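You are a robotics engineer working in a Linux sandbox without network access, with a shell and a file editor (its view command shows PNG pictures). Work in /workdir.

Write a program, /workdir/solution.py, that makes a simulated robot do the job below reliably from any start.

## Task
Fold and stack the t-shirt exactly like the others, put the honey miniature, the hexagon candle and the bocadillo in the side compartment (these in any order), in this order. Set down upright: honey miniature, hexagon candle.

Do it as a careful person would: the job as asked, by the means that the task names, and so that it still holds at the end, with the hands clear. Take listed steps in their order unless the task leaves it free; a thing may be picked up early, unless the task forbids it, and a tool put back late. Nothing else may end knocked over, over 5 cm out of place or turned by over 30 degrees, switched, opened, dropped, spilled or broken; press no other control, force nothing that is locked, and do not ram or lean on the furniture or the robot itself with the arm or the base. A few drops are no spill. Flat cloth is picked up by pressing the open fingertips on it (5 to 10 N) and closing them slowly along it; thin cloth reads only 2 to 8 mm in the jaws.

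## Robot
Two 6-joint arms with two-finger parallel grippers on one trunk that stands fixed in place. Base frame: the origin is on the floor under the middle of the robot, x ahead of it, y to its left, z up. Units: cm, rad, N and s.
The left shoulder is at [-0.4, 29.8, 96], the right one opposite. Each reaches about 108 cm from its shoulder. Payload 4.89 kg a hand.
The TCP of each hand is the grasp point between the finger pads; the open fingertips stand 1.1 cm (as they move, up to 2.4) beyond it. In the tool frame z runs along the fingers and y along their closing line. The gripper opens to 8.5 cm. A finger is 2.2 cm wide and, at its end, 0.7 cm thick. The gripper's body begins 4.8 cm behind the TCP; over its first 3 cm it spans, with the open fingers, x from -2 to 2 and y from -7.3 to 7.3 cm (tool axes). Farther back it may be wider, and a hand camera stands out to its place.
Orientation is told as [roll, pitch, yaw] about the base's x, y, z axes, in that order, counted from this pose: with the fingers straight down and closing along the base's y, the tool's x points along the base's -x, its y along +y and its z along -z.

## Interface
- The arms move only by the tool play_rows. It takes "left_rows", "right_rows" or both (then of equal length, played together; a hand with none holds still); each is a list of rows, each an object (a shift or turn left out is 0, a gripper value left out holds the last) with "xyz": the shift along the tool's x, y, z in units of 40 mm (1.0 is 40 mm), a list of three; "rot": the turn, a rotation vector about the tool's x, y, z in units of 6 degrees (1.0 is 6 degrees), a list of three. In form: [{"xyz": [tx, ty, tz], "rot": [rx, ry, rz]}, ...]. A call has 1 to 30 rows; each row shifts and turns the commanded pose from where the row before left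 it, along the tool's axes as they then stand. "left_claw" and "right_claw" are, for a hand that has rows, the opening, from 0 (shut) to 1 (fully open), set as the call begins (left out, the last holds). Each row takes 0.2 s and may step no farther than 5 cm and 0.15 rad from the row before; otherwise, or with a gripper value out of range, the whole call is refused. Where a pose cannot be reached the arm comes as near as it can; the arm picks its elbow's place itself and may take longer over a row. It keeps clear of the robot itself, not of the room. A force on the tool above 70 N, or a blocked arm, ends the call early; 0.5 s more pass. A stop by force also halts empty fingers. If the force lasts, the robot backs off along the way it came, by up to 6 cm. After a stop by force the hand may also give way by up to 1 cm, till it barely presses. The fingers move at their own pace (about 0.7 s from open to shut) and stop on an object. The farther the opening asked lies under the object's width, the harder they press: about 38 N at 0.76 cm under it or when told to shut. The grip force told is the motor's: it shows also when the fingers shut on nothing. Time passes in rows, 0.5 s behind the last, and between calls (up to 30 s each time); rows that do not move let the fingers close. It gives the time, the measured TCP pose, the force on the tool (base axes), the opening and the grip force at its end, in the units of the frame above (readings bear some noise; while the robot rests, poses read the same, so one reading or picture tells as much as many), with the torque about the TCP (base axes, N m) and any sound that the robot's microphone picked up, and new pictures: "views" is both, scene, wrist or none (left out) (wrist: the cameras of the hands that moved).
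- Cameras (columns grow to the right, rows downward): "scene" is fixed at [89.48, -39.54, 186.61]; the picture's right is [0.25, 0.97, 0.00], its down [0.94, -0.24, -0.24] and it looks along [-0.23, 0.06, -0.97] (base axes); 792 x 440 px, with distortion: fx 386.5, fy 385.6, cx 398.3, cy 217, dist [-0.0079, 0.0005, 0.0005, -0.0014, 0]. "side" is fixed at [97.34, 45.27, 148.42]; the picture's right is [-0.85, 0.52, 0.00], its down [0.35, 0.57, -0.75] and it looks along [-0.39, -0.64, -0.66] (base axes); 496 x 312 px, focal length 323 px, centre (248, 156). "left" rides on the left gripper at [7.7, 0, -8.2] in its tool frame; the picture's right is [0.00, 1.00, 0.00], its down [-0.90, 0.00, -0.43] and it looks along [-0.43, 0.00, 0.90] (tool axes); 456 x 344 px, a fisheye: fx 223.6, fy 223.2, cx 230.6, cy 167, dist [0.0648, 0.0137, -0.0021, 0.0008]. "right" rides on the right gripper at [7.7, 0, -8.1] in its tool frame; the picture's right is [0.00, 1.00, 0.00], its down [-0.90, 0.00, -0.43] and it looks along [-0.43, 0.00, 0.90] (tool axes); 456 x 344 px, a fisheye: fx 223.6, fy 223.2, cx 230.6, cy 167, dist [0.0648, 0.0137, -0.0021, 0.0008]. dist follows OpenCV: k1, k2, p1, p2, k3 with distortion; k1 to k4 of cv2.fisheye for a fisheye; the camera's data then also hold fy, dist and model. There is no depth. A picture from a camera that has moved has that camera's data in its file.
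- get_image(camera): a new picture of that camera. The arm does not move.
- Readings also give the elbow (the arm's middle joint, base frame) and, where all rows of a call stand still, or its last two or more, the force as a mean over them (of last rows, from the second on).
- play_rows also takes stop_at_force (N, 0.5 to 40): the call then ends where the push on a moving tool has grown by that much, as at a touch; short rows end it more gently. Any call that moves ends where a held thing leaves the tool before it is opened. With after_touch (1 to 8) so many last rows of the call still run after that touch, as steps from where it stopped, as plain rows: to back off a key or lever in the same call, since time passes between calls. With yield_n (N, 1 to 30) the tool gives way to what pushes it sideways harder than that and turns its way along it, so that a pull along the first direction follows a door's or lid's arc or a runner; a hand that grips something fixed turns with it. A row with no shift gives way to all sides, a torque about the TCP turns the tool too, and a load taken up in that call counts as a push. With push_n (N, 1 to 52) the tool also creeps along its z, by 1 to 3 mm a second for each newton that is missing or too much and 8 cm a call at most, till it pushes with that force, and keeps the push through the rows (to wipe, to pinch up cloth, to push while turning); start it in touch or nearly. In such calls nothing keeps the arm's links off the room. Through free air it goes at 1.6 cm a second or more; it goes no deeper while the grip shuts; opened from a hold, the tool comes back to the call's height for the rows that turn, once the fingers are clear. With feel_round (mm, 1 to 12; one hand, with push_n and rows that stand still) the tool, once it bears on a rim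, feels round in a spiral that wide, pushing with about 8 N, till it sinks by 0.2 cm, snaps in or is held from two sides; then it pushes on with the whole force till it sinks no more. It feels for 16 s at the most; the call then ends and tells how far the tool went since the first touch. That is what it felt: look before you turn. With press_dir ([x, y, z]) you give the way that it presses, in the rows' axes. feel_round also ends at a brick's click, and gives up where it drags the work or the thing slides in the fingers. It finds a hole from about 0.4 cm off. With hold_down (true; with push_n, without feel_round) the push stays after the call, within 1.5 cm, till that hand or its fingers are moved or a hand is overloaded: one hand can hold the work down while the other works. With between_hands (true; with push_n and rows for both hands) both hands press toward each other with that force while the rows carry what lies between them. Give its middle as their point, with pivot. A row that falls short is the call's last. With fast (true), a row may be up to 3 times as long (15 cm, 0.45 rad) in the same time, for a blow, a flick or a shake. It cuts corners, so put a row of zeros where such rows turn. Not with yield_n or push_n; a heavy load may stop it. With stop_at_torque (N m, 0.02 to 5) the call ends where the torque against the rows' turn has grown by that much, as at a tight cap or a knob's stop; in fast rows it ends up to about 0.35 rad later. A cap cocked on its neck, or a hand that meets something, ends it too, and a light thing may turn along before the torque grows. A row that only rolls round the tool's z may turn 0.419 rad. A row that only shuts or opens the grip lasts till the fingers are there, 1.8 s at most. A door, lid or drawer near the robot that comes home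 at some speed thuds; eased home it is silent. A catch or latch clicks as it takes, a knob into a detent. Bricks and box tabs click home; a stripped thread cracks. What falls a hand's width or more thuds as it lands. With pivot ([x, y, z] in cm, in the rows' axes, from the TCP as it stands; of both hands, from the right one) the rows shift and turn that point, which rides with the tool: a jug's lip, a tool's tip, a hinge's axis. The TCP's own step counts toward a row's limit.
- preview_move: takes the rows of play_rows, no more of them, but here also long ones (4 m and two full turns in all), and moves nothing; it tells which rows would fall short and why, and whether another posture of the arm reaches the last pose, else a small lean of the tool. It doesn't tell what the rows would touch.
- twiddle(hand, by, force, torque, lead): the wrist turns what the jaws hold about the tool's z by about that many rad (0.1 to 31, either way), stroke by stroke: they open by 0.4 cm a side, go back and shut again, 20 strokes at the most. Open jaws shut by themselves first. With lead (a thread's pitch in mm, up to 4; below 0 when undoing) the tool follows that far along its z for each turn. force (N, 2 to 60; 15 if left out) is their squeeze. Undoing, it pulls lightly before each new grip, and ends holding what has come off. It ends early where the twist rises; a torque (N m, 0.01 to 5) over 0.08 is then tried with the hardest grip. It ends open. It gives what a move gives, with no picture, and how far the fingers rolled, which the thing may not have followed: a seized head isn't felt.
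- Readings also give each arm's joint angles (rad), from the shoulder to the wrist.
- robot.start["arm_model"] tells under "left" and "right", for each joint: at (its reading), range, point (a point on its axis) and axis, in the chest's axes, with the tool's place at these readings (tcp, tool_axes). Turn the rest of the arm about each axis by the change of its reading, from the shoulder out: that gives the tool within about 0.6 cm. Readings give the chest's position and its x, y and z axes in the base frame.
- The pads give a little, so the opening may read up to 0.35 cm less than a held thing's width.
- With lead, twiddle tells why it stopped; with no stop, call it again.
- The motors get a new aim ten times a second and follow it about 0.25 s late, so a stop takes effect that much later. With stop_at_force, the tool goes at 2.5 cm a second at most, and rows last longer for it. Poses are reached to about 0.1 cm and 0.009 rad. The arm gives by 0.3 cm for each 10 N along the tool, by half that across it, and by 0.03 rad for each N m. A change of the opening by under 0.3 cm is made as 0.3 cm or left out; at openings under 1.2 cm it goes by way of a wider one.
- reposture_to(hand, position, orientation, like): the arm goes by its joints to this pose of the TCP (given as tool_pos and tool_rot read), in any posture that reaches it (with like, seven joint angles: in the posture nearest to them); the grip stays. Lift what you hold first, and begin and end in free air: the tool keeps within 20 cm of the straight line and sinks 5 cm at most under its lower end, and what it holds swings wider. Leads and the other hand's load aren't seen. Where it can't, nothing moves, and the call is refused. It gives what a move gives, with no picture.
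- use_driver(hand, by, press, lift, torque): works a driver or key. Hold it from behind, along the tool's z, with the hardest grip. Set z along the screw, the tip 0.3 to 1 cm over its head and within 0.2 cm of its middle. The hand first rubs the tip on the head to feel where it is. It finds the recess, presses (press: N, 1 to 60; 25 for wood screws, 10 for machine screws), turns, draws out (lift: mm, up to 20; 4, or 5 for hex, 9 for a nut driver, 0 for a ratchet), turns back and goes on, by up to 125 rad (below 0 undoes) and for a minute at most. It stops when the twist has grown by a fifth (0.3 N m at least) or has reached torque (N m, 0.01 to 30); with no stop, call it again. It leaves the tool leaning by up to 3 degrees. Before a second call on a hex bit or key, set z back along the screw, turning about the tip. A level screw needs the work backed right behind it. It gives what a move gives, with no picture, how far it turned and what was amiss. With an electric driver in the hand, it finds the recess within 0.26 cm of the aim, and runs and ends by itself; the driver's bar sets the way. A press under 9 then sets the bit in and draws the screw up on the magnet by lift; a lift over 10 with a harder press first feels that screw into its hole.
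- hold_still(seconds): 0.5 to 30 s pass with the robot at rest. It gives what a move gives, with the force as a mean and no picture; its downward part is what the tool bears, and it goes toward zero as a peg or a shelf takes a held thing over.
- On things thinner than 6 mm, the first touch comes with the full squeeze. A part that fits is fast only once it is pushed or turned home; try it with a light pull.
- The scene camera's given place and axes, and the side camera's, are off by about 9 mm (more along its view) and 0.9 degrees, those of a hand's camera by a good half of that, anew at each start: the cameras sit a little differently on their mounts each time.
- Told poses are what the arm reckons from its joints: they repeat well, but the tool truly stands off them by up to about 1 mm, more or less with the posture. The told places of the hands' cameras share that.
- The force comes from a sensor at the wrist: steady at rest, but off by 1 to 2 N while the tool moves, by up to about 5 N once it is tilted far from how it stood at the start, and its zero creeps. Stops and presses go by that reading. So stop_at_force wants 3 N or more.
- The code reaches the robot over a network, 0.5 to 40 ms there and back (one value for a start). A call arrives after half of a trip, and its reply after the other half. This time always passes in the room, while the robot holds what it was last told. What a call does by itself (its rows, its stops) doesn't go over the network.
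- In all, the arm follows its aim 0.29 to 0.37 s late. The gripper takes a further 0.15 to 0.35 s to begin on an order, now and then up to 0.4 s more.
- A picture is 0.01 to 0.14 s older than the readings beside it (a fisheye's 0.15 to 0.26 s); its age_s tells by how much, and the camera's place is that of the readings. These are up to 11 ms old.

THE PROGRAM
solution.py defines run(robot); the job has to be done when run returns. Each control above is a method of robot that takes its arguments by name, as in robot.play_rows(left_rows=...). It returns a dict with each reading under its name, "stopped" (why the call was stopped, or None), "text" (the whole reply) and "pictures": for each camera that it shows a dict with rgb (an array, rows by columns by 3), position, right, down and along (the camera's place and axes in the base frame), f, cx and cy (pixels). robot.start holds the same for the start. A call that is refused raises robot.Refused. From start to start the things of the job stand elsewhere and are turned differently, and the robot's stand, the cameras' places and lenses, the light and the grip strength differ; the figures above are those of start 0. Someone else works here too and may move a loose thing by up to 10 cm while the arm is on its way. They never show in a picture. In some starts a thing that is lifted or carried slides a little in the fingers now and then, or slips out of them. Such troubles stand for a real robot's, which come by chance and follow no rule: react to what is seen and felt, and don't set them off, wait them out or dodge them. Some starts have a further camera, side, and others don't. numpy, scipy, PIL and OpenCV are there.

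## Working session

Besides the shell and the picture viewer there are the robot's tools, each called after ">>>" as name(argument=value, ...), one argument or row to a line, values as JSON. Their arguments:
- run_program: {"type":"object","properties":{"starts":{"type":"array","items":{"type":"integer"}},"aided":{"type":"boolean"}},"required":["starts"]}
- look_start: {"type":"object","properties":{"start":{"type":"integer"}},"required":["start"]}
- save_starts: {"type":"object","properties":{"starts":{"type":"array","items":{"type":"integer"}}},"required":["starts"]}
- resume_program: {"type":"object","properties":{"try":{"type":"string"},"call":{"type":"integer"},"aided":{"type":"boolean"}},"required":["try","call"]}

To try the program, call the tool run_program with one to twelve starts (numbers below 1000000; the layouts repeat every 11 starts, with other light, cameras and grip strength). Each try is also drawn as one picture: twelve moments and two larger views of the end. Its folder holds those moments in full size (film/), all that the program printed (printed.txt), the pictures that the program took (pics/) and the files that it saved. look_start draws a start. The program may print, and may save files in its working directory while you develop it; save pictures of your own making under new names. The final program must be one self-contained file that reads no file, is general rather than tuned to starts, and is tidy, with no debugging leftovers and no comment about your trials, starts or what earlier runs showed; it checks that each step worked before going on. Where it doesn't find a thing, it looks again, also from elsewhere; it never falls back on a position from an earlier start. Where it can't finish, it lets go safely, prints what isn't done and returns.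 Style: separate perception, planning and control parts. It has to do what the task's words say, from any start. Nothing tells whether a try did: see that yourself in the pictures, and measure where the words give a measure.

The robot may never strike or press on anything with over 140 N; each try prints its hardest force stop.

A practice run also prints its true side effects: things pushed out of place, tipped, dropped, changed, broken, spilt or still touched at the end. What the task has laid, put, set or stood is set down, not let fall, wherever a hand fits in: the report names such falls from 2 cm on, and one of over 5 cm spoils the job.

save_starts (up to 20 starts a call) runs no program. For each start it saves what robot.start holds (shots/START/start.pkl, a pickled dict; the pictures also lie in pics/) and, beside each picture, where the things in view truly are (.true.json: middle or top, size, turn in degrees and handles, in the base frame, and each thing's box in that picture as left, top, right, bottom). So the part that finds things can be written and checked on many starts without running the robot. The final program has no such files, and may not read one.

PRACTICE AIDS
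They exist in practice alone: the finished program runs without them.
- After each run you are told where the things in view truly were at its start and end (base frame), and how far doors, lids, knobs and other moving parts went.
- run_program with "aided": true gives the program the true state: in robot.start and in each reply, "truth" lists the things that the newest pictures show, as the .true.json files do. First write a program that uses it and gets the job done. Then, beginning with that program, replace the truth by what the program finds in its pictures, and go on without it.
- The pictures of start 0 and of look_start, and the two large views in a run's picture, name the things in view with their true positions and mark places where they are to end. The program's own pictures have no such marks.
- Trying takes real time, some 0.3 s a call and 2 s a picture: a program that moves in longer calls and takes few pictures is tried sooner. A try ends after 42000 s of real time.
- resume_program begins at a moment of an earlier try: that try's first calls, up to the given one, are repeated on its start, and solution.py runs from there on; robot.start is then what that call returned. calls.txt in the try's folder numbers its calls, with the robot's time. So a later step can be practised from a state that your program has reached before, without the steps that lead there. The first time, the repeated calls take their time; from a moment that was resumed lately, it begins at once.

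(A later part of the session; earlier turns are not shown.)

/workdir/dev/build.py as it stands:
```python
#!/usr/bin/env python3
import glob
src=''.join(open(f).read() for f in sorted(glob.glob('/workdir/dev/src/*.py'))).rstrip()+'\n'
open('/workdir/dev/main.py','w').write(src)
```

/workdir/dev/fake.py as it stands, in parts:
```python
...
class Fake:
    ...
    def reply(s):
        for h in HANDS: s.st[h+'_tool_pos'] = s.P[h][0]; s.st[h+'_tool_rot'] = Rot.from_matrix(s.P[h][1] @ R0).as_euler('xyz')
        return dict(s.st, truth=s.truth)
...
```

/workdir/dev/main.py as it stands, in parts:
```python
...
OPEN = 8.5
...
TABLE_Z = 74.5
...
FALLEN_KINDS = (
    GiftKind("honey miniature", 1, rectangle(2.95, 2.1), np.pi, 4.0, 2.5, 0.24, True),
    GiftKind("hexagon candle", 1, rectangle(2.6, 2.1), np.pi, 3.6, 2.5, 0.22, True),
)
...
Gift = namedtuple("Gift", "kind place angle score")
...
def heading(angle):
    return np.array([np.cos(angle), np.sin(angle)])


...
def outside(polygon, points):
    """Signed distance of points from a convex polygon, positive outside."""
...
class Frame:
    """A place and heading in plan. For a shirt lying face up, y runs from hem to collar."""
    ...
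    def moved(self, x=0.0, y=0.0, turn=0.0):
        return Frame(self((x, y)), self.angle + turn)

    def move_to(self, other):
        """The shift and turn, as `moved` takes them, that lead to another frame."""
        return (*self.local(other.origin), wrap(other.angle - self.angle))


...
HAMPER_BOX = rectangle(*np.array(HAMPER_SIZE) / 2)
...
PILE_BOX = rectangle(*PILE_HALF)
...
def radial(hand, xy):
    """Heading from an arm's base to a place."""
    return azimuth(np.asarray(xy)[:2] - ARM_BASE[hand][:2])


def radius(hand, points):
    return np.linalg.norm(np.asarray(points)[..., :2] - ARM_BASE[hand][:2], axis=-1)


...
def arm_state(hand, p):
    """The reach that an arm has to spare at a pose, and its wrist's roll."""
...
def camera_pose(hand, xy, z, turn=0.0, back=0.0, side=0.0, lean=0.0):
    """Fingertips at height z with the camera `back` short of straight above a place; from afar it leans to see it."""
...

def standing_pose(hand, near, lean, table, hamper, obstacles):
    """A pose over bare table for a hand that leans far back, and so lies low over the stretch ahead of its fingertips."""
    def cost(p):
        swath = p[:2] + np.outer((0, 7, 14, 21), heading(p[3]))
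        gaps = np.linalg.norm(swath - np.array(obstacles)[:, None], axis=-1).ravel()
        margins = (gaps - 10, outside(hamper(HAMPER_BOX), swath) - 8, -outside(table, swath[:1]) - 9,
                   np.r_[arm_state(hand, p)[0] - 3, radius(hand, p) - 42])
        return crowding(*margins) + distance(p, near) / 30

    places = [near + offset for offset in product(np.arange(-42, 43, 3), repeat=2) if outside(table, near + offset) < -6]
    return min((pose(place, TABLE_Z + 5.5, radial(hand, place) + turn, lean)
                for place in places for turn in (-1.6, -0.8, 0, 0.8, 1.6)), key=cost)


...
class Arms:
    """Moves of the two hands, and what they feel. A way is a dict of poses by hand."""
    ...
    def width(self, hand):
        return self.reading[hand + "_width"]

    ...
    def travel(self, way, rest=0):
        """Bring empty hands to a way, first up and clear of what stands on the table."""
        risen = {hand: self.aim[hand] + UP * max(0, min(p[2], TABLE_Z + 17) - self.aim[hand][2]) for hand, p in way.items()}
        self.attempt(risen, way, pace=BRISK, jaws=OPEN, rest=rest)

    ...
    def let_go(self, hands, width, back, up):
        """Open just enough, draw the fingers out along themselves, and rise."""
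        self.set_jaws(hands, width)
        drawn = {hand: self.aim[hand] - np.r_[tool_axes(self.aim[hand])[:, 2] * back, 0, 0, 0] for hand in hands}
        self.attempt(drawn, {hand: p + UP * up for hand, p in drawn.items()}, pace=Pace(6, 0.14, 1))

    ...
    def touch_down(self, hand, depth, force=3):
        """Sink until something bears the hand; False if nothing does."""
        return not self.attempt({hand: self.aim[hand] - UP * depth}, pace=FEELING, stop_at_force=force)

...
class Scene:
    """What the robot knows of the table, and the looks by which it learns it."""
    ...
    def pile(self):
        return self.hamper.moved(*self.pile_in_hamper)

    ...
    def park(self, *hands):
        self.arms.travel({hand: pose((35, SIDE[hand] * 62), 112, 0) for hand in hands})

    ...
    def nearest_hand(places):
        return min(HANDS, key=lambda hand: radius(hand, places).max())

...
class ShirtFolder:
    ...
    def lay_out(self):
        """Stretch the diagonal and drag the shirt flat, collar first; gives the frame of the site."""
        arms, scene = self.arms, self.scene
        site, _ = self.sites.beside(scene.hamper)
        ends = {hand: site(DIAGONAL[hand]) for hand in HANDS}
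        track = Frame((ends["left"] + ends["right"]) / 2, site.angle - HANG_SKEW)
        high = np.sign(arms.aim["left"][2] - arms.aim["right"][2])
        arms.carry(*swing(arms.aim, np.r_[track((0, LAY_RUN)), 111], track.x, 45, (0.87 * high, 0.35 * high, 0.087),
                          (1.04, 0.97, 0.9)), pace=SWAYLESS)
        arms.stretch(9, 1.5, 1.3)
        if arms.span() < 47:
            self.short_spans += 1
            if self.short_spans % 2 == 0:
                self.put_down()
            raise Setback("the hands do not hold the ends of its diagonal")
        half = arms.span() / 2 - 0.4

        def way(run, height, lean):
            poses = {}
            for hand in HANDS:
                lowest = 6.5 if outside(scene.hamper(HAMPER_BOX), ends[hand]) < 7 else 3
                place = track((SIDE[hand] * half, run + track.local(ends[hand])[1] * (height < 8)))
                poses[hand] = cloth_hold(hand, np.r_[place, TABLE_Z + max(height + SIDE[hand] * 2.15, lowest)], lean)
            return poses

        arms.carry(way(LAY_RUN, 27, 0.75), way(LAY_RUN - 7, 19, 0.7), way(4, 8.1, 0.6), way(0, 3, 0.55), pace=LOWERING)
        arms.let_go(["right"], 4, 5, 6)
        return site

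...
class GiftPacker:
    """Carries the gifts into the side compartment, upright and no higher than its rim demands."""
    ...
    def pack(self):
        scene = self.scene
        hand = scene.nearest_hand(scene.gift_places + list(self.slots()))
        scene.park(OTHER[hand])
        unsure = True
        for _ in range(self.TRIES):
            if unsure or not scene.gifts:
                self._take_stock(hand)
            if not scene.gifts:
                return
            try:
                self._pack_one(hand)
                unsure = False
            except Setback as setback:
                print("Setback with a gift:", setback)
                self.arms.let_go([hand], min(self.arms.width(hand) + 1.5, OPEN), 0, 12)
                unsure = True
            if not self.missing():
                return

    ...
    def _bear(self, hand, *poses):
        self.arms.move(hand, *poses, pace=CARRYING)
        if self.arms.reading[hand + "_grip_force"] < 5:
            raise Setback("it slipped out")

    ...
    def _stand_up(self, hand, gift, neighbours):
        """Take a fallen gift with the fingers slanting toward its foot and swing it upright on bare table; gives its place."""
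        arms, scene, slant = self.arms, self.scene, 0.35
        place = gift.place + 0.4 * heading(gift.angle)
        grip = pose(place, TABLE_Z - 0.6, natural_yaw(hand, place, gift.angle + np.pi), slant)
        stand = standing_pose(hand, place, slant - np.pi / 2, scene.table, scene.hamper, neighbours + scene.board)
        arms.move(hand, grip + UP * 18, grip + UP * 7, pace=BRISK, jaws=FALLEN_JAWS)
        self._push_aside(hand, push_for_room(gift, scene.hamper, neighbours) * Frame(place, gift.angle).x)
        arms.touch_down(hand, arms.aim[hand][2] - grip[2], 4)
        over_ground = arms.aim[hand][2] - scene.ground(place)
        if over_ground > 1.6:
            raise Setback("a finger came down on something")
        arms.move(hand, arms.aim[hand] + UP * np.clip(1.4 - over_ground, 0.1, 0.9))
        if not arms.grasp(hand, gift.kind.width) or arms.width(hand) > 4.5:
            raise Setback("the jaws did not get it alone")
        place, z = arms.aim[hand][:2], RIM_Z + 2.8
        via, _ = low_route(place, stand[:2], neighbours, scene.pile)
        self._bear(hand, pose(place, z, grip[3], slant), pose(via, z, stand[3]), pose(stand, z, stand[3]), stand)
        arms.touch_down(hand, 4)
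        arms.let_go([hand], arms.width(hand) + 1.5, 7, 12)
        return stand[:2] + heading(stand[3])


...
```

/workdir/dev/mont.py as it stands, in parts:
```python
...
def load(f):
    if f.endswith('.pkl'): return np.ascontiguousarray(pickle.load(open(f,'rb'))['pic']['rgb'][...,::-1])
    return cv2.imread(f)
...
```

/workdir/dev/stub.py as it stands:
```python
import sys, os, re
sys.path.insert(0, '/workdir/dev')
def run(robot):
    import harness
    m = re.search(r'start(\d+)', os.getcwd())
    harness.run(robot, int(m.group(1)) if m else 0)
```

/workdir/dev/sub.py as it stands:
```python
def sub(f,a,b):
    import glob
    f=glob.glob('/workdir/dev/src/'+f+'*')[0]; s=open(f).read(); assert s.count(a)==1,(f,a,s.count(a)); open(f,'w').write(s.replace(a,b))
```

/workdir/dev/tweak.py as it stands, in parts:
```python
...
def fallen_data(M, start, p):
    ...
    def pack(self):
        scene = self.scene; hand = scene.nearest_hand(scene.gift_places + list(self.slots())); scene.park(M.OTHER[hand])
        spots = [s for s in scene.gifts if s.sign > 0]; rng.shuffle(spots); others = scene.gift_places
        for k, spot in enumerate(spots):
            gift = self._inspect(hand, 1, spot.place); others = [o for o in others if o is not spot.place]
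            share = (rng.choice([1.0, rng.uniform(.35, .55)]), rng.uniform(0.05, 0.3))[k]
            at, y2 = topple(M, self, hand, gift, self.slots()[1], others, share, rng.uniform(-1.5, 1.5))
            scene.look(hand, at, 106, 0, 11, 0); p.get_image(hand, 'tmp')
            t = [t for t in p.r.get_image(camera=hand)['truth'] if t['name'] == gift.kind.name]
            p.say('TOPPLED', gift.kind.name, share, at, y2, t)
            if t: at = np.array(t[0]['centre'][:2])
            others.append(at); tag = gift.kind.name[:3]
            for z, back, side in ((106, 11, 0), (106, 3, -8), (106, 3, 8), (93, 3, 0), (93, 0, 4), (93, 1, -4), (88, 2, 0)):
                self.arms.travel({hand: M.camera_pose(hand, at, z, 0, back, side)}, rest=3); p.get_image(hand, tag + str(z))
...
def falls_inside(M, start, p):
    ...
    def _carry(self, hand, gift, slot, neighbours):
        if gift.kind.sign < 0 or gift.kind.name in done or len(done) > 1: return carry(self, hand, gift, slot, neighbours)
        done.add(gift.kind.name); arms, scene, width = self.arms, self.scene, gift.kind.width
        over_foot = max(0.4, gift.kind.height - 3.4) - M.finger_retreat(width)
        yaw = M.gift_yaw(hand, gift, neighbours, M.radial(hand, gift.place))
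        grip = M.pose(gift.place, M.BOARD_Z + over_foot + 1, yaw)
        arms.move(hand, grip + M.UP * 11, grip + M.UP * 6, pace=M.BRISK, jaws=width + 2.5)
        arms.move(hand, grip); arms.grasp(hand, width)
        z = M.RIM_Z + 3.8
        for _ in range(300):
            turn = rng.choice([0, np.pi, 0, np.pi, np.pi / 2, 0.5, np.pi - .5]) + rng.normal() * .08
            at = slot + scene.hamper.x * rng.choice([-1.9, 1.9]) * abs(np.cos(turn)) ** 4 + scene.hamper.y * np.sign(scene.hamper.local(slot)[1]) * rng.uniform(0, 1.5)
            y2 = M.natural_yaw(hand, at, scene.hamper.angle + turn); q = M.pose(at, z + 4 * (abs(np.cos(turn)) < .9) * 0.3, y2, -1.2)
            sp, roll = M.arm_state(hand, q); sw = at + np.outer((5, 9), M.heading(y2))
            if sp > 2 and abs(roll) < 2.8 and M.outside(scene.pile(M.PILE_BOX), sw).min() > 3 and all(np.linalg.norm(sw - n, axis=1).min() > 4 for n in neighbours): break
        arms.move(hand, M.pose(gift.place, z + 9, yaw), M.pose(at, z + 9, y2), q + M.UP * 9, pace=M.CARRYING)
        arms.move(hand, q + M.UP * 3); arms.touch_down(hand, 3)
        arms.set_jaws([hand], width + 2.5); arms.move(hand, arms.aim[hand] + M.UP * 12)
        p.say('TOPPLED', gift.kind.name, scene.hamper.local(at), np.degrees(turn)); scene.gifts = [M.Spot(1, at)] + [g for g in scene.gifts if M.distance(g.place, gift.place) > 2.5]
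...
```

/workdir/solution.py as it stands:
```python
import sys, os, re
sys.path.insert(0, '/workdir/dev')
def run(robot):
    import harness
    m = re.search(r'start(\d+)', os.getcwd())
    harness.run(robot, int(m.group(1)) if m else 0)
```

```bash
cd /workdir/dev; cat src/70_control.py; sed -n 1,62p src/60_planning.py; sed -n '/^def trajectory/,/^def crowding/p' src/60_planning.py
```

```text
# ======================================================================================
# Control
# ======================================================================================

class Arms:
    """Moves of the two hands, and what they feel. A way is a dict of poses by hand."""

    def __init__(self, robot):
        self.robot = robot
        self.reading = robot.start
        self.aim = {hand: np.zeros(6) for hand in HANDS}
        self._take_stock(HANDS)

    def _take_stock(self, hands):
        for hand in hands:
            self.aim[hand] = pose_of(np.array(self.reading[hand + "_tool_pos"]), self.reading[hand + "_tool_rot"],
                                     self.aim[hand][3])

    def width(self, hand):
        return self.reading[hand + "_width"]

    def force(self, hand):
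        return np.array(self.reading[hand + "_force"])

    def holds_cloth(self, hand):
        return 0.04 < self.width(hand) < THICKEST_CLOTH

    def span(self):
        return float(np.linalg.norm(self.aim["left"][:3] - self.aim["right"][:3]))

    def _play(self, rows, jaws, **options):
        """One call of rows; False if it ended early."""
        for hand in rows:
            options[hand + "_rows"] = rows[hand]
            if jaws is not None:
                options[hand + "_claw"] = float(np.clip(jaws / OPEN, 0, 1))
        try:
            self.reading = self.robot.play_rows(**options)
            complete = not (self.reading["stopped"] or any(words in self.reading["text"] for words in ("short by", "would meet")))
        except self.robot.Refused:
            self.reading, complete = self.robot.hold_still(seconds=0.5), False
        if not complete:
            self._take_stock(rows)
        return complete

    def attempt(self, *ways, pace=PLAIN, jaws=None, rest=0, **options):
        """Go through the ways, then keep still for `rest` rows; False if the move ended early."""
        paths = {hand: np.pad(path, ((0, rest), (0, 0)), "edge") for hand, path in trajectory(self.aim, ways, pace).items()}
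        if pace.step > 5 or pace.turn > 0.15:
            options["fast"] = True
        for first in range(0, len(next(iter(paths.values()))), 30):
            rows = {hand: rows_along(self.aim[hand], path[first:first + 30]) for hand, path in paths.items()}
            self.aim.update({hand: path[first:first + 30][-1] for hand, path in paths.items()})
            if not self._play(rows, jaws, **options):
                return False
        return True

    def go(self, *ways, **options):
        """Go through the ways; it is a setback if the hands end far from the last of them."""
        if not self.attempt(*ways, **options):
            if any(np.linalg.norm(self.aim[hand][:3] - p[:3]) > 3 for hand, p in ways[-1].items()):
                raise Setback(self.reading["stopped"] or "an arm fell short of its aim")

    def move(self, hand, *poses, **options):
        self.go(*({hand: p} for p in poses), **options)

    def travel(self, way, rest=0):
        """Bring empty hands to a way, first up and clear of what stands on the table."""
        risen = {hand: self.aim[hand] + UP * max(0, min(p[2], TABLE_Z + 17) - self.aim[hand][2]) for hand, p in way.items()}
        self.attempt(risen, way, pace=BRISK, jaws=OPEN, rest=rest)

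    def set_jaws(self, hands, width):
        for _ in range(2):
            if self._play({hand: [{}] for hand in hands}, width):
                break

    def let_go(self, hands, width, back, up):
        """Open just enough, draw the fingers out along themselves, and rise."""
        self.set_jaws(hands, width)
        drawn = {hand: self.aim[hand] - np.r_[tool_axes(self.aim[hand])[:, 2] * back, 0, 0, 0] for hand in hands}
        self.attempt(drawn, {hand: p + UP * up for hand, p in drawn.items()}, pace=Pace(6, 0.14, 1))

    def catch_clinging(self, hands):
        """Shut empty hands that are up in the air on any cloth that still clings to them; True if there is some."""
        hands = [hand for hand in hands if self.aim[hand][2] > RIM_Z + 5.5 and not self.holds_cloth(hand)]
        if hands:
            self.set_jaws(hands, 0)
        return any(self.holds_cloth(hand) for hand in hands)

    def touch_down(self, hand, depth, force=3):
        """Sink until something bears the hand; False if nothing does."""
        return not self.attempt({hand: self.aim[hand] - UP * depth}, pace=FEELING, stop_at_force=force)

    def _press(self, way, force):
        free = {hand: self.force(hand)[2] for hand in way}
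        self.go(way)
        for _ in range(5):
            lacking = {hand: force - (self.force(hand)[2] - free[hand]) for hand in way}
            if max(lacking.values()) < 1:
                break
            self.go({hand: self.aim[hand] - UP * np.clip((lacking[hand] + 2) * 0.05, 0, 0.3) for hand in way})

    def pinch(self, way, width, force, farther, wanted=None, ease=0.0):
        """Press open fingertips on cloth and shut them, one hand after the other so that neither drags what lies beneath.

        The fingers grow longer as they shut; on a loose pile the hand eases up by as much.
        A hand that gets less than wanted spreads the cloth out again and tries farther in.
        """
        hands, wanted = list(way), wanted or dict.fromkeys(way, FIRM_CLOTH)
        self.go(*({hand: p + UP * z for hand, p in way.items()} for z in (12, 2)), pace=BRISK, jaws=width)
        for tries_left in (2, 1, 0):
            self._press(way, force)
            for hand in way:
                if ease:
                    self.set_jaws([hand], width / 2)
                    self.go({hand: self.aim[hand] + UP * ease}, jaws=0, rest=4)
                else:
                    self.set_jaws([hand], 0)
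            way = {hand: p + shift(farther[hand]) for hand, p in way.items() if self.width(hand) < wanted[hand]}
            if not way or not tries_left:
                break
            self.set_jaws(way, 1.5)
            if ease:
                self.go({hand: self.aim[hand] - UP * ease for hand in way}, jaws=width, rest=4)
            self.go({hand: self.aim[hand] + UP * 2.5 for hand in way})
            self.go({hand: p + UP * 2 for hand, p in way.items()}, jaws=width, rest=3)
        if not all(self.holds_cloth(hand) for hand in hands):
            self.let_go(hands, 2.5, 0, 10)
            raise Setback("a pinch did not get the cloth alone")

    def carry(self, *ways, **options):
        """Go through the ways with cloth in every hand that moves."""
        self.go(*ways, **options)
        if not all(self.holds_cloth(hand) for hand in ways[-1]):
            raise Setback("the cloth slipped out")

    def stretch(self, most, step, tension):
        """Draw the hands apart until the cloth between them is taut."""
        apart = np.r_[unit(self.aim["left"][:3] - self.aim["right"][:3]), 0, 0, 0]
        slack = self.force("right") - self.force("left")
        for _ in range(round(most / step)):
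            self.carry({hand: self.aim[hand] + apart * SIDE[hand] * step / 2 for hand in HANDS})
            if (self.force("right") - self.force("left") - slack) @ apart[:3] / 2 > tension:
                break

    def grasp(self, hand, width):
        """Close on a rigid thing of about this width, firmly but not hard; False if there is none."""
        for squeeze in (0.45, 0.8, 1.15):
            self.set_jaws([hand], width - squeeze)
            if self.reading[hand + "_grip_force"] > 12:
                return True
        return False


# ======================================================================================
# Planning
# ======================================================================================

def radial(hand, xy):
    """Heading from an arm's base to a place."""
    return azimuth(np.asarray(xy)[:2] - ARM_BASE[hand][:2])


def radius(hand, points):
    return np.linalg.norm(np.asarray(points)[..., :2] - ARM_BASE[hand][:2], axis=-1)


def natural_yaw(hand, xy, yaw, period=2 * np.pi):
    """Of the yaws that serve equally well, the one that twists the wrist least."""
    return radial(hand, xy) + wrap(yaw - radial(hand, xy), period)


def arm_state(hand, p):
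    """The reach that an arm has to spare at a pose, and its wrist's roll."""
    position, axes = tcp_of(p)
    wrist = position - 24.2 * axes[:, 2] - ARM_BASE[hand]
    plane = azimuth(wrist) + SIDE[hand] * np.arcsin(13.3 / max(np.hypot(*wrist[:2]), 14))
    normal = np.r_[heading(plane + np.pi / 2), 0]
    out = unit(np.cross(axes[:, 2], normal))
    spare = 81.6 - np.linalg.norm(wrist - 10 * out + SIDE[hand] * 13.3 * normal)
    return spare, np.arctan2(axes[:, 1] @ out, -axes[:, 0] @ out)


def within_reach(hand, p):
    """The same place of the fingertips, with as much more outward lean and as much less twist as the arm needs."""
    if arm_state(hand, p)[0] < 0.7:
        outward = np.r_[0, 0, 0, 0, heading(radial(hand, p))]
        low, high = 0.0, max(0.0, 1.15 + (p[2] - 96) / 100 - p[4:] @ outward[4:])
        for _ in range(9):
            middle = (low + high) / 2
            low, high = (low, middle) if arm_state(hand, p + outward * middle)[0] >= 0.7 else (middle, high)
        p = p + outward * high
    twist = p[3] - radial(hand, p)
    roll = wrap(arm_state(hand, p)[1] + twist) - twist
    return p + np.r_[0, 0, 0, roll - np.clip(roll, -2.95, 2.95), 0, 0]


def pinch_pose(hand, xy, z, yaw, width, lean=0.0, play=1.3):
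    """Both open fingertips on a surface at height z, as near to the wished yaw and lean as the arm can."""
    options = [(turn, tilt) for turn in np.arange(-play, play + 0.01, 0.1) for tilt in np.arange(-0.8, 0.81, 0.1)]
    for turn, tilt in sorted(options, key=lambda o: o[0] ** 2 + 2 * (o[1] - lean) ** 2):
        lift = 1.1 * abs(np.sin(tilt)) - finger_retreat(width) * np.cos(tilt)
        p = pose(xy, z + lift, natural_yaw(hand, xy, yaw + turn), tilt)
        spare, roll = arm_state(hand, p)
        if spare > 1 and abs(roll) < 2.8 and arm_state(hand, p + 4 * UP)[0] > 1:
            return p
    return None


def camera_pose(hand, xy, z, turn=0.0, back=0.0, side=0.0, lean=0.0):
    """Fingertips at height z with the camera `back` short of straight above a place; from afar it leans to see it."""
    yaw = radial(hand, xy) + turn
    tips = Frame(xy, yaw)((side, CAMERA_MOUNT[0] - back))
    outward, excess = heading(radial(hand, tips)), radius(hand, tips) - np.clip(radius(hand, tips), 36, 98)
    p = pose(tips - excess * outward, z, yaw, lean)
    p[4:] += outward * np.arctan2(max(excess, 0), z - TABLE_Z + 6)
def trajectory(aims, ways, pace):
    """For each hand that the ways name, its poses row by row. The hands pass each way together."""
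    hands = [hand for hand in HANDS if any(hand in way for way in ways)]
    poses, times, last = {hand: [aims[hand]] for hand in hands}, [0.0], dict(aims)
    for way in ways:
        change = {hand: way.get(hand, last[hand]) - last[hand] for hand in hands}
        parts = 1 + int(max(np.linalg.norm(c * [1, 1, 1, 10, 10, 10]) for c in change.values()) / 3)
        for share in np.arange(1, parts + 1) / parts:
            rows = 1e-6
            for hand in hands:
                poses[hand].append(within_reach(hand, last[hand] + change[hand] * share))
                step = poses[hand][-1] - poses[hand][-2]
                turn = abs(step[3]) + np.linalg.norm(step[4:])
                rows = max(rows, (np.linalg.norm(step[:3]) + TIP * np.linalg.norm(step[4:])) / pace.step, turn / pace.turn)
            times.append(times[-1] + rows)
        last.update(way)
    ticks = np.linspace(0, times[-1], int(np.ceil(times[-1])) + 1)
    window = np.ones(int(np.ceil(pace.smooth)))
    window[[0, -1]] -= (len(window) - pace.smooth) / 2

    def rounded(values):
        padded = np.pad(np.interp(ticks, times, values), len(window) - 1, "edge")
        return np.convolve(padded, window / window.sum(), "valid")[1:]

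    return {hand: np.apply_along_axis(rounded, 0, np.array(poses[hand])) for hand in hands}


def rows_along(start, poses):
    """The rows of play_rows that lead from a pose through others."""
    rows, (position, axes) = [], tcp_of(start)
    for next_position, next_axes in map(tcp_of, poses):
        rows.append({"xyz": (axes.T @ (next_position - position) / 4).tolist(),
                     "rot": (Rotation.from_matrix(axes.T @ next_axes).as_rotvec() / np.radians(6)).tolist()})
        position, axes = next_position, next_axes
    return rows


def crowding(*margins):
```

```bash
cd /workdir/dev; cat src_032/*.py > ../solution.py; cp -r src src_035; cat fake.py | head -70; cat > t104.py <<'E'
"""stand-up routes out of the compartment, kinematically"""
import sys, os, pickle, glob, numpy as np, fake, harness, warnings
warnings.simplefilter('ignore')
import main as M
np.set_printoptions(precision=0,suppress=True)
os.makedirs('/tmp/dry',exist_ok=True); os.chdir('/tmp/dry')
for s in map(int,sys.argv[1:]):
    fs=sorted(glob.glob(f'/workdir/runs/034_start{s}/[0-9]*inspect*.pkl')); x=pickle.load(open(fs[0],'rb')); pile=M.Frame(*x['pile'])
    hand='left' if 'left' in fs[0] else 'right'; board=[np.array(t['centre'][:2]) for t in x['truth'] if t['name'] in('honey miniature','hexagon candle','bocadillo')]
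    out=[]
    for y,d in ((-8.3,0),(-8.3,np.pi),(0,0),(8.3,0),(8.3,np.pi)):
        r=fake.Fake(s%11); old=r.play_rows; bad=[]; far=[0]
        def play(**kw):
            o=old(**kw)
            if kw.get(hand+'_claw') is not None: r.st[hand+'_grip_force']=20
            if 'short by' in o['text'] or 'would meet' in o['text']: bad.append(1)
            return dict(r.reply(),text=o['text'])
        r.play_rows=play
        arms=M.Arms(r); sc=M.Scene(r,arms); sc.table=x['table']; sc.hamper=pile.moved(4.7); sc.pile_in_hamper=sc.hamper.move_to(pile); sc.board=board
        sc.park('left','right'); P=M.GiftPacker(arms,sc); place=sc.hamper((12.7,y)); arms.travel({hand:M.camera_pose(hand,place,93,0,3)}); bad.clear()
        info={}
        lr=M.low_route
        def spy(a,b,n,p):
            v,c=lr(a,b,n,p); info.update(via=v,goal=b,cost=c); return v,c
        M.low_route=spy; sp=M.standing_pose
        try: P._stand_up(hand,M.Gift(M.FALLEN_KINDS[0],place,sc.hamper.angle+d,.9),board[:2]); res='ok'
        except M.Setback as e: res=str(e)[:12]
        M.low_route=lr
        out.append(f"{y:+.0f}:{res}{'!'*len(bad)} {info.get('goal')} c{info.get('cost',0):.0f} r{M.radius(hand,info['via']):.0f} e{-M.outside(sc.table,info['goal']):.0f}" if info else res)
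    print(s%11,hand[0],' | '.join(out),flush=True)
E
(timeout 280 python t104.py 2321 2322 2312 2313 2314 2315 > /tmp/a.txt 2>&1 & timeout 280 python t104.py 2316 2317 2318 2319 2320 >/tmp/b.txt 2>&1; wait; cat /tmp/a.txt /tmp/b.txt)
```

```text
"""kinematic stand-in robot to catch errors before a slow run"""
import pickle, json, sys, os, numpy as np
from mot import *
class Refused(Exception): pass
class Fake:
    Refused = Refused
    def __init__(s, n):
        s.start = pickle.load(open(f'/workdir/shots/{n}/start.pkl', 'rb')); s.st = dict(s.start)
        s.start['truth'] = s.truth = [t for c in ('scene', 'side') for t in json.load(open(f'/workdir/shots/{n}/pics/000_{c}.true.json'))['things']]
        s.P = {h: (np.array(s.st[h+'_tool_pos']), Rot.from_euler('xyz', s.st[h+'_tool_rot']).as_matrix() @ R0) for h in HANDS}
    def reply(s):
        for h in HANDS: s.st[h+'_tool_pos'] = s.P[h][0]; s.st[h+'_tool_rot'] = Rot.from_matrix(s.P[h][1] @ R0).as_euler('xyz')
        return dict(s.st, truth=s.truth)
    def play_rows(s, **k):
        s.st['text'] = ''; s.st['stopped'] = None; m = 3 if k.get('fast') else 1
        for h in HANDS:
            if h+'_claw' in k: s.st[h+'_width'] = max(0.2, k[h+'_claw']*8.5); assert 0 <= k[h+'_claw'] <= 1
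            rows = k.get(h+'_rows', []); assert len(rows) <= 30
            for r in rows:
                p, R = s.P[h]; d = np.array(r.get('xyz', [0, 0, 0]))*4; w = np.array(r.get('rot', [0, 0, 0]))*np.radians(6)
                assert np.linalg.norm(d) <= 5*m and np.linalg.norm(w) <= .15*m, (d, w)
                s.P[h] = p + R @ d, R @ Rot.from_rotvec(w).as_matrix()
                P = from_tcp(s.P[h][0], Rot.from_matrix(s.P[h][1] @ R0).as_euler('xyz'), 0); a = arm(h, P)
                if a[0] < 0 or abs(a[1]) > 3 or a[2] < 83: print('   REACH', h, P, np.round(a, 1).tolist())
                if 'stop_at_force' in k and P[2] <= 74.5: s.st['stopped'] = 'force'; break
        s.st['clock'] += 0.5 + 0.2*max(len(k.get(h+'_rows', [])) for h in HANDS)
        return s.reply()
    def get_image(s, camera): return s.reply()
0 r -8:ok [ 78. -17.] c98 r111 e36 | -8:ok [ 78. -17.] c94 r109 e37 | +0:ok [ 78. -17.] c97 r41 e37 | +8:ok [ 75. -20.] c71 r47 e33 | +8:ok [ 76. -20.] c76 r46 e33
1 r -8:ok [ 77. -22.] c84 r99 e36 | -8:ok [ 78. -22.] c80 r100 e37 | +0:ok [ 76. -24.] c107 r106 e34 | +8:ok [ 75. -26.] c80 r38 e32 | +8:ok [ 76. -25.] c85 r38 e33
2 l -8:ok [85. 69.] c38 r83 e12 | -8:ok [86. 69.] c37 r84 e13 | +0:ok [86. 70.] c45 r77 e12 | +8:ok [84. 67.] c50 r77 e13 | +8:ok [85. 71.] c53 r76 e11
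3 r -8:ok [ 81. -24.] c93 r98 e34 | -8:ok [ 81. -23.] c89 r96 e33 | +0:ok [ 79. -25.] c128 r32 e36 | +8:ok [ 78. -29.] c77 r42 e39 | +8:ok [ 78. -28.] c82 r41 e39
4 r -8:ok [67. 10.] c23 r66 e15 | -8:ok [68. 11.] c23 r67 e14 | +0:ok [65. 12.] c30 r66 e14 | +8:ok [66. 12.] c39 r67 e14 | +8:ok [67. 12.] c39 r66 e13
5 r -8:ok [66. 15.] c22 r68 e15 | -8:ok [64. 16.] c19 r68 e13 | +0:ok [65. 17.] c31 r69 e13 | +8:ok [ 64. -44.] c64 r43 e18 | +8:ok [ 65. -44.] c62 r42 e19
6 r -8:ok [ 82. -26.] c82 r100 e33 | -8:ok [ 80. -25.] c84 r101 e32 | +0:ok [ 78. -28.] c114 r106 e29 | +8:ok [ 71. -33.] c93 r28 e21 | +8:ok [ 72. -32.] c99 r26 e22
7 r -8:ok [ 74. -25.] c83 r100 e39 | -8:ok [ 75. -25.] c79 r99 e38 | +0:ok [ 72. -26.] c106 r107 e37 | +8:ok [ 41. -14.] c31 r58 e13 | +8:ok [ 38. -11.] c28 r60 e11
8 r -8:ok [63. 15.] c19 r81 e10 | -8:ok [64. 16.] c19 r82 e10 | +0:ok [ 80. -44.] c111 r99 e35 | +8:ok [ 53. -45.] c41 r44 e14 | +8:ok [ 53. -45.] c42 r44 e15
9 r -8:ok [ 78. -20.] c87 r100 e38 | -8:ok [ 79. -19.] c84 r101 e37 | +0:ok [ 78. -20.] c111 r34 e38 | +8:ok [ 75. -22.] c77 r37 e37 | +8:ok [ 76. -22.] c81 r36 e38
10 r -8:ok [ 79. -23.] c95 r110 e35 | -8:ok [ 80. -22.] c91 r110 e36 | +0:ok [ 79. -24.] c92 r46 e33 | +8:ok [ 45. -11.] c26 r62 e10 | +8:ok [ 45. -11.] c26 r62 e11
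```

```bash
cd /workdir/dev; python - <<'E'
from sub import sub
sub('60','def standing_pose(hand, near, lean, table, hamper, obstacles):','def standing_pose(hand, near, lean, table, hamper, pile, obstacles):')
sub('60','''        gaps = np.linalg.norm(swath - np.array(obstacles)[:, None], axis=-1).ravel()
        margins = (gaps - 10, outside(hamper(HAMPER_BOX), swath) - 8, -outside(table, swath[:1]) - 9,
                   np.r_[arm_state(hand, p)[0] - 3, radius(hand, p) - 42])
''','''        gaps = np.linalg.norm(swath - np.array(obstacles)[:, None], axis=-1).ravel()
        past_pile = outside(pile(PILE_BOX), np.linspace(near, p[:2], 12)[2:]).min()
        margins = (gaps - 10, outside(hamper(HAMPER_BOX), swath) - 8, -outside(table, swath[:1]) - 9,
                   np.r_[arm_state(hand, p)[0] - 3, radius(hand, p) - 42, past_pile - 3])
''')
sub('90','scene.table, scene.hamper, neighbours + scene.board)','scene.table, scene.hamper, scene.pile, neighbours + scene.board)')
s=open('t104.py').read()
s=s.replace('''e{-M.outside(sc.table,info['goal']):.0f}"''','''e{-M.outside(sc.table,info['goal']):.0f} h{M.outside(sc.hamper(M.HAMPER_BOX),info['goal']+np.outer((0,7,14,21),M.heading(info['p'][3]))).min():.0f} s{M.arm_state(hand,info['p'])[0]:.0f} t{info['p'][3]-M.radial(hand,info['p']):.1f}"''')
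s=s.replace("M.low_route=spy; sp=M.standing_pose","M.low_route=spy; sp=M.standing_pose\n        def spy2(*a): info['p']=sp(*a); return info['p']\n        M.standing_pose=spy2").replace("M.low_route=lr\n","M.low_route=lr; M.standing_pose=sp\n").replace("((-8.3,0),(-8.3,np.pi),(0,0),(8.3,0),(8.3,np.pi))","((-8.3,0),(0,np.pi),(8.3,0))")
open('t104.py','w').write(s)
E
python build.py; (timeout 280 python t104.py 2321 2322 2312 2313 2314 2315 > /tmp/a.txt 2>&1 & timeout 280 python t104.py 2316 2317 2318 2319 2320 >/tmp/b.txt 2>&1; wait; cat /tmp/a.txt /tmp/b.txt); python - <<'E'
import pickle,glob,numpy as np
np.set_printoptions(precision=0,suppress=True,linewidth=200)
for s in (2321,2313,2317,2320):
    x=pickle.load(open(sorted(glob.glob(f'/workdir/runs/034_start{s}/[0-9]*inspect*.pkl'))[0],'rb')); print(s%11,x['table'].ravel(),x['pile'])
E
```

```text
0 r -8:ok [42. -8.] c39 r59 e8 h10 s38 t1.6 | +0:ok [ 42. -11.] c34 r59 e9 h10 s39 t1.6 | +8:ok [ 42. -11.] c25 r58 e8 h11 s39 t1.6
1 r -8:ok [41. -7.] c38 r56 e9 h6 s37 t1.6 | +0:ok [41. -9.] c31 r56 e9 h7 s38 t1.6 | +8:ok [ 42. -17.] c30 r56 e10 h10 s42 t1.6
2 l -8:ok [85. 69.] c38 r83 e12 h10 s5 t-1.6 | +0:ok [84. 67.] c41 r78 e13 h27 s4 t1.6 | +8:ok [84. 67.] c50 r77 e13 h27 s4 t1.6
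3 r -8:ok [66. 18.] c21 r76 e13 h10 s4 t1.6 | +0:ok [65. 18.] c27 r75 e12 h9 s5 t1.6 | +8:ok [66. 19.] c38 r72 e12 h11 s4 t1.6
4 r -8:ok [64. 13.] c22 r64 e12 h13 s9 t1.6 | +0:ok [66. 13.] c30 r66 e14 h13 s8 t1.6 | +8:ok [63. 12.] c37 r67 e13 h11 s10 t1.6
5 r -8:ok [66. 15.] c22 r68 e15 h12 s6 t1.6 | +0:ok [63. 18.] c28 r66 e11 h12 s7 t1.6 | +8:ok [64. 16.] c37 r67 e14 h11 s7 t1.6
6 r -8:ok [61. 25.] c13 r87 e7 h5 s2 t1.6 | +0:ok [64. 27.] c21 r90 e8 h6 s-1 t1.6 | +8:ok [ 59. -36.] c73 r31 e10 h11 s30 t-1.6
7 r -8:ok [38. -1.] c34 r61 e9 h7 s35 t1.6 | +0:ok [37. -4.] c30 r61 e9 h9 s38 t1.6 | +8:ok [38. -8.] c24 r60 e10 h10 s40 t1.6
8 r -8:ok [63. 15.] c19 r81 e10 h10 s8 t1.6 | +0:ok [63. 14.] c23 r80 e11 h9 s9 t1.6 | +8:ok [65. 15.] c32 r81 e11 h10 s8 t1.6
9 r -8:ok [ 39. -14.] c39 r52 e9 h9 s42 t1.6 | +0:ok [ 40. -16.] c34 r53 e9 h9 s43 t1.6 | +8:ok [ 39. -13.] c22 r53 e9 h9 s42 t1.6
10 r -8:ok [43. -5.] c36 r64 e9 h9 s34 t1.6 | +0:ok [43. -6.] c30 r63 e9 h10 s35 t1.6 | +8:ok [ 45. -11.] c26 r62 e10 h12 s37 t1.6
0 [120. -73. 128. -58. 135. -40. 134. -25. 128. -10.  76.  44.  71.  44.  35.   9.  33.  -2.  35. -26.  84. -75. 117. -75.] (array([64.,  4.]), 3.9463518823504518)
3 [144. -52. 144. -44. 114.  -9.  69.  35.  64.  35.  28.  -2.  27. -27.  29. -35.  77. -82. 114. -85. 133. -67.] (array([61., -7.]), 4.130796326794896)
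7 [142. -53. 142. -47. 139. -36.  68.  37.  63.  37.  28.   2.  28. -34.  77. -83.  91. -87. 110. -85.] (array([62., -2.]), 3.5596852156837855)
10 [138. -60. 145. -39. 141. -21.  78.  37.  74.  40.  69.  39.  35.   5.  34.   1.  35. -28.  84. -76.  97. -79. 119. -77.] (array([68.,  1.]), 3.7630185490171186)
```

```bash
cd /workdir/dev; python - <<'E'
from sub import sub
sub('70','''    def span(self):''','''    def squeezes(self, hand):
        return self.reading[hand + "_grip_force"] > 5

    def span(self):''')
sub('90','''        if self.arms.reading[hand + "_grip_force"] < 5:''','''        if not self.arms.squeezes(hand):''')
sub('90','''        scene = self.scene
        hand = scene.nearest_hand(''','''        arms, scene = self.arms, self.scene
        hand = scene.nearest_hand(''')
sub('90','''                self.arms.let_go([hand], min(self.arms.width(hand) + 1.5, OPEN), 0, 12)
''','''                if arms.squeezes(hand):
                    arms.touch_down(hand, arms.aim[hand][2] - TABLE_Z)
                arms.let_go([hand], min(arms.width(hand) + 1.5, OPEN), 0, 12)
''')
sub('60','''    """A pose over bare table for a hand that leans far back, and so lies low over the stretch ahead of its fingertips."""''','''    """A pose over bare table, this side of the pile, for a hand that leans far back and so lies low ahead of its fingertips."""''')
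s=open('tweak.py').read()
s=s.replace("or len(done) > 1: return carry","or len(done) > (start < 2400): return carry")
open('tweak.py','w').write(s)
E
python build.py; python -c "
for s in range(2409,2421): print(s,s%11,end=' | ')"; timeout 200 python dry.py fallen 44 2>&1 | tail -3; cp stub.py ../solution.py
```

```text
2409 0 | 2410 1 | 2411 2 | 2412 3 | 2413 4 | 2414 5 | 2415 6 | 2416 7 | 2417 8 | 2418 9 | 2419 10 | 2420 0 |   out=old(**kw)
Done.
layout 0 clock 290 calls 221
```

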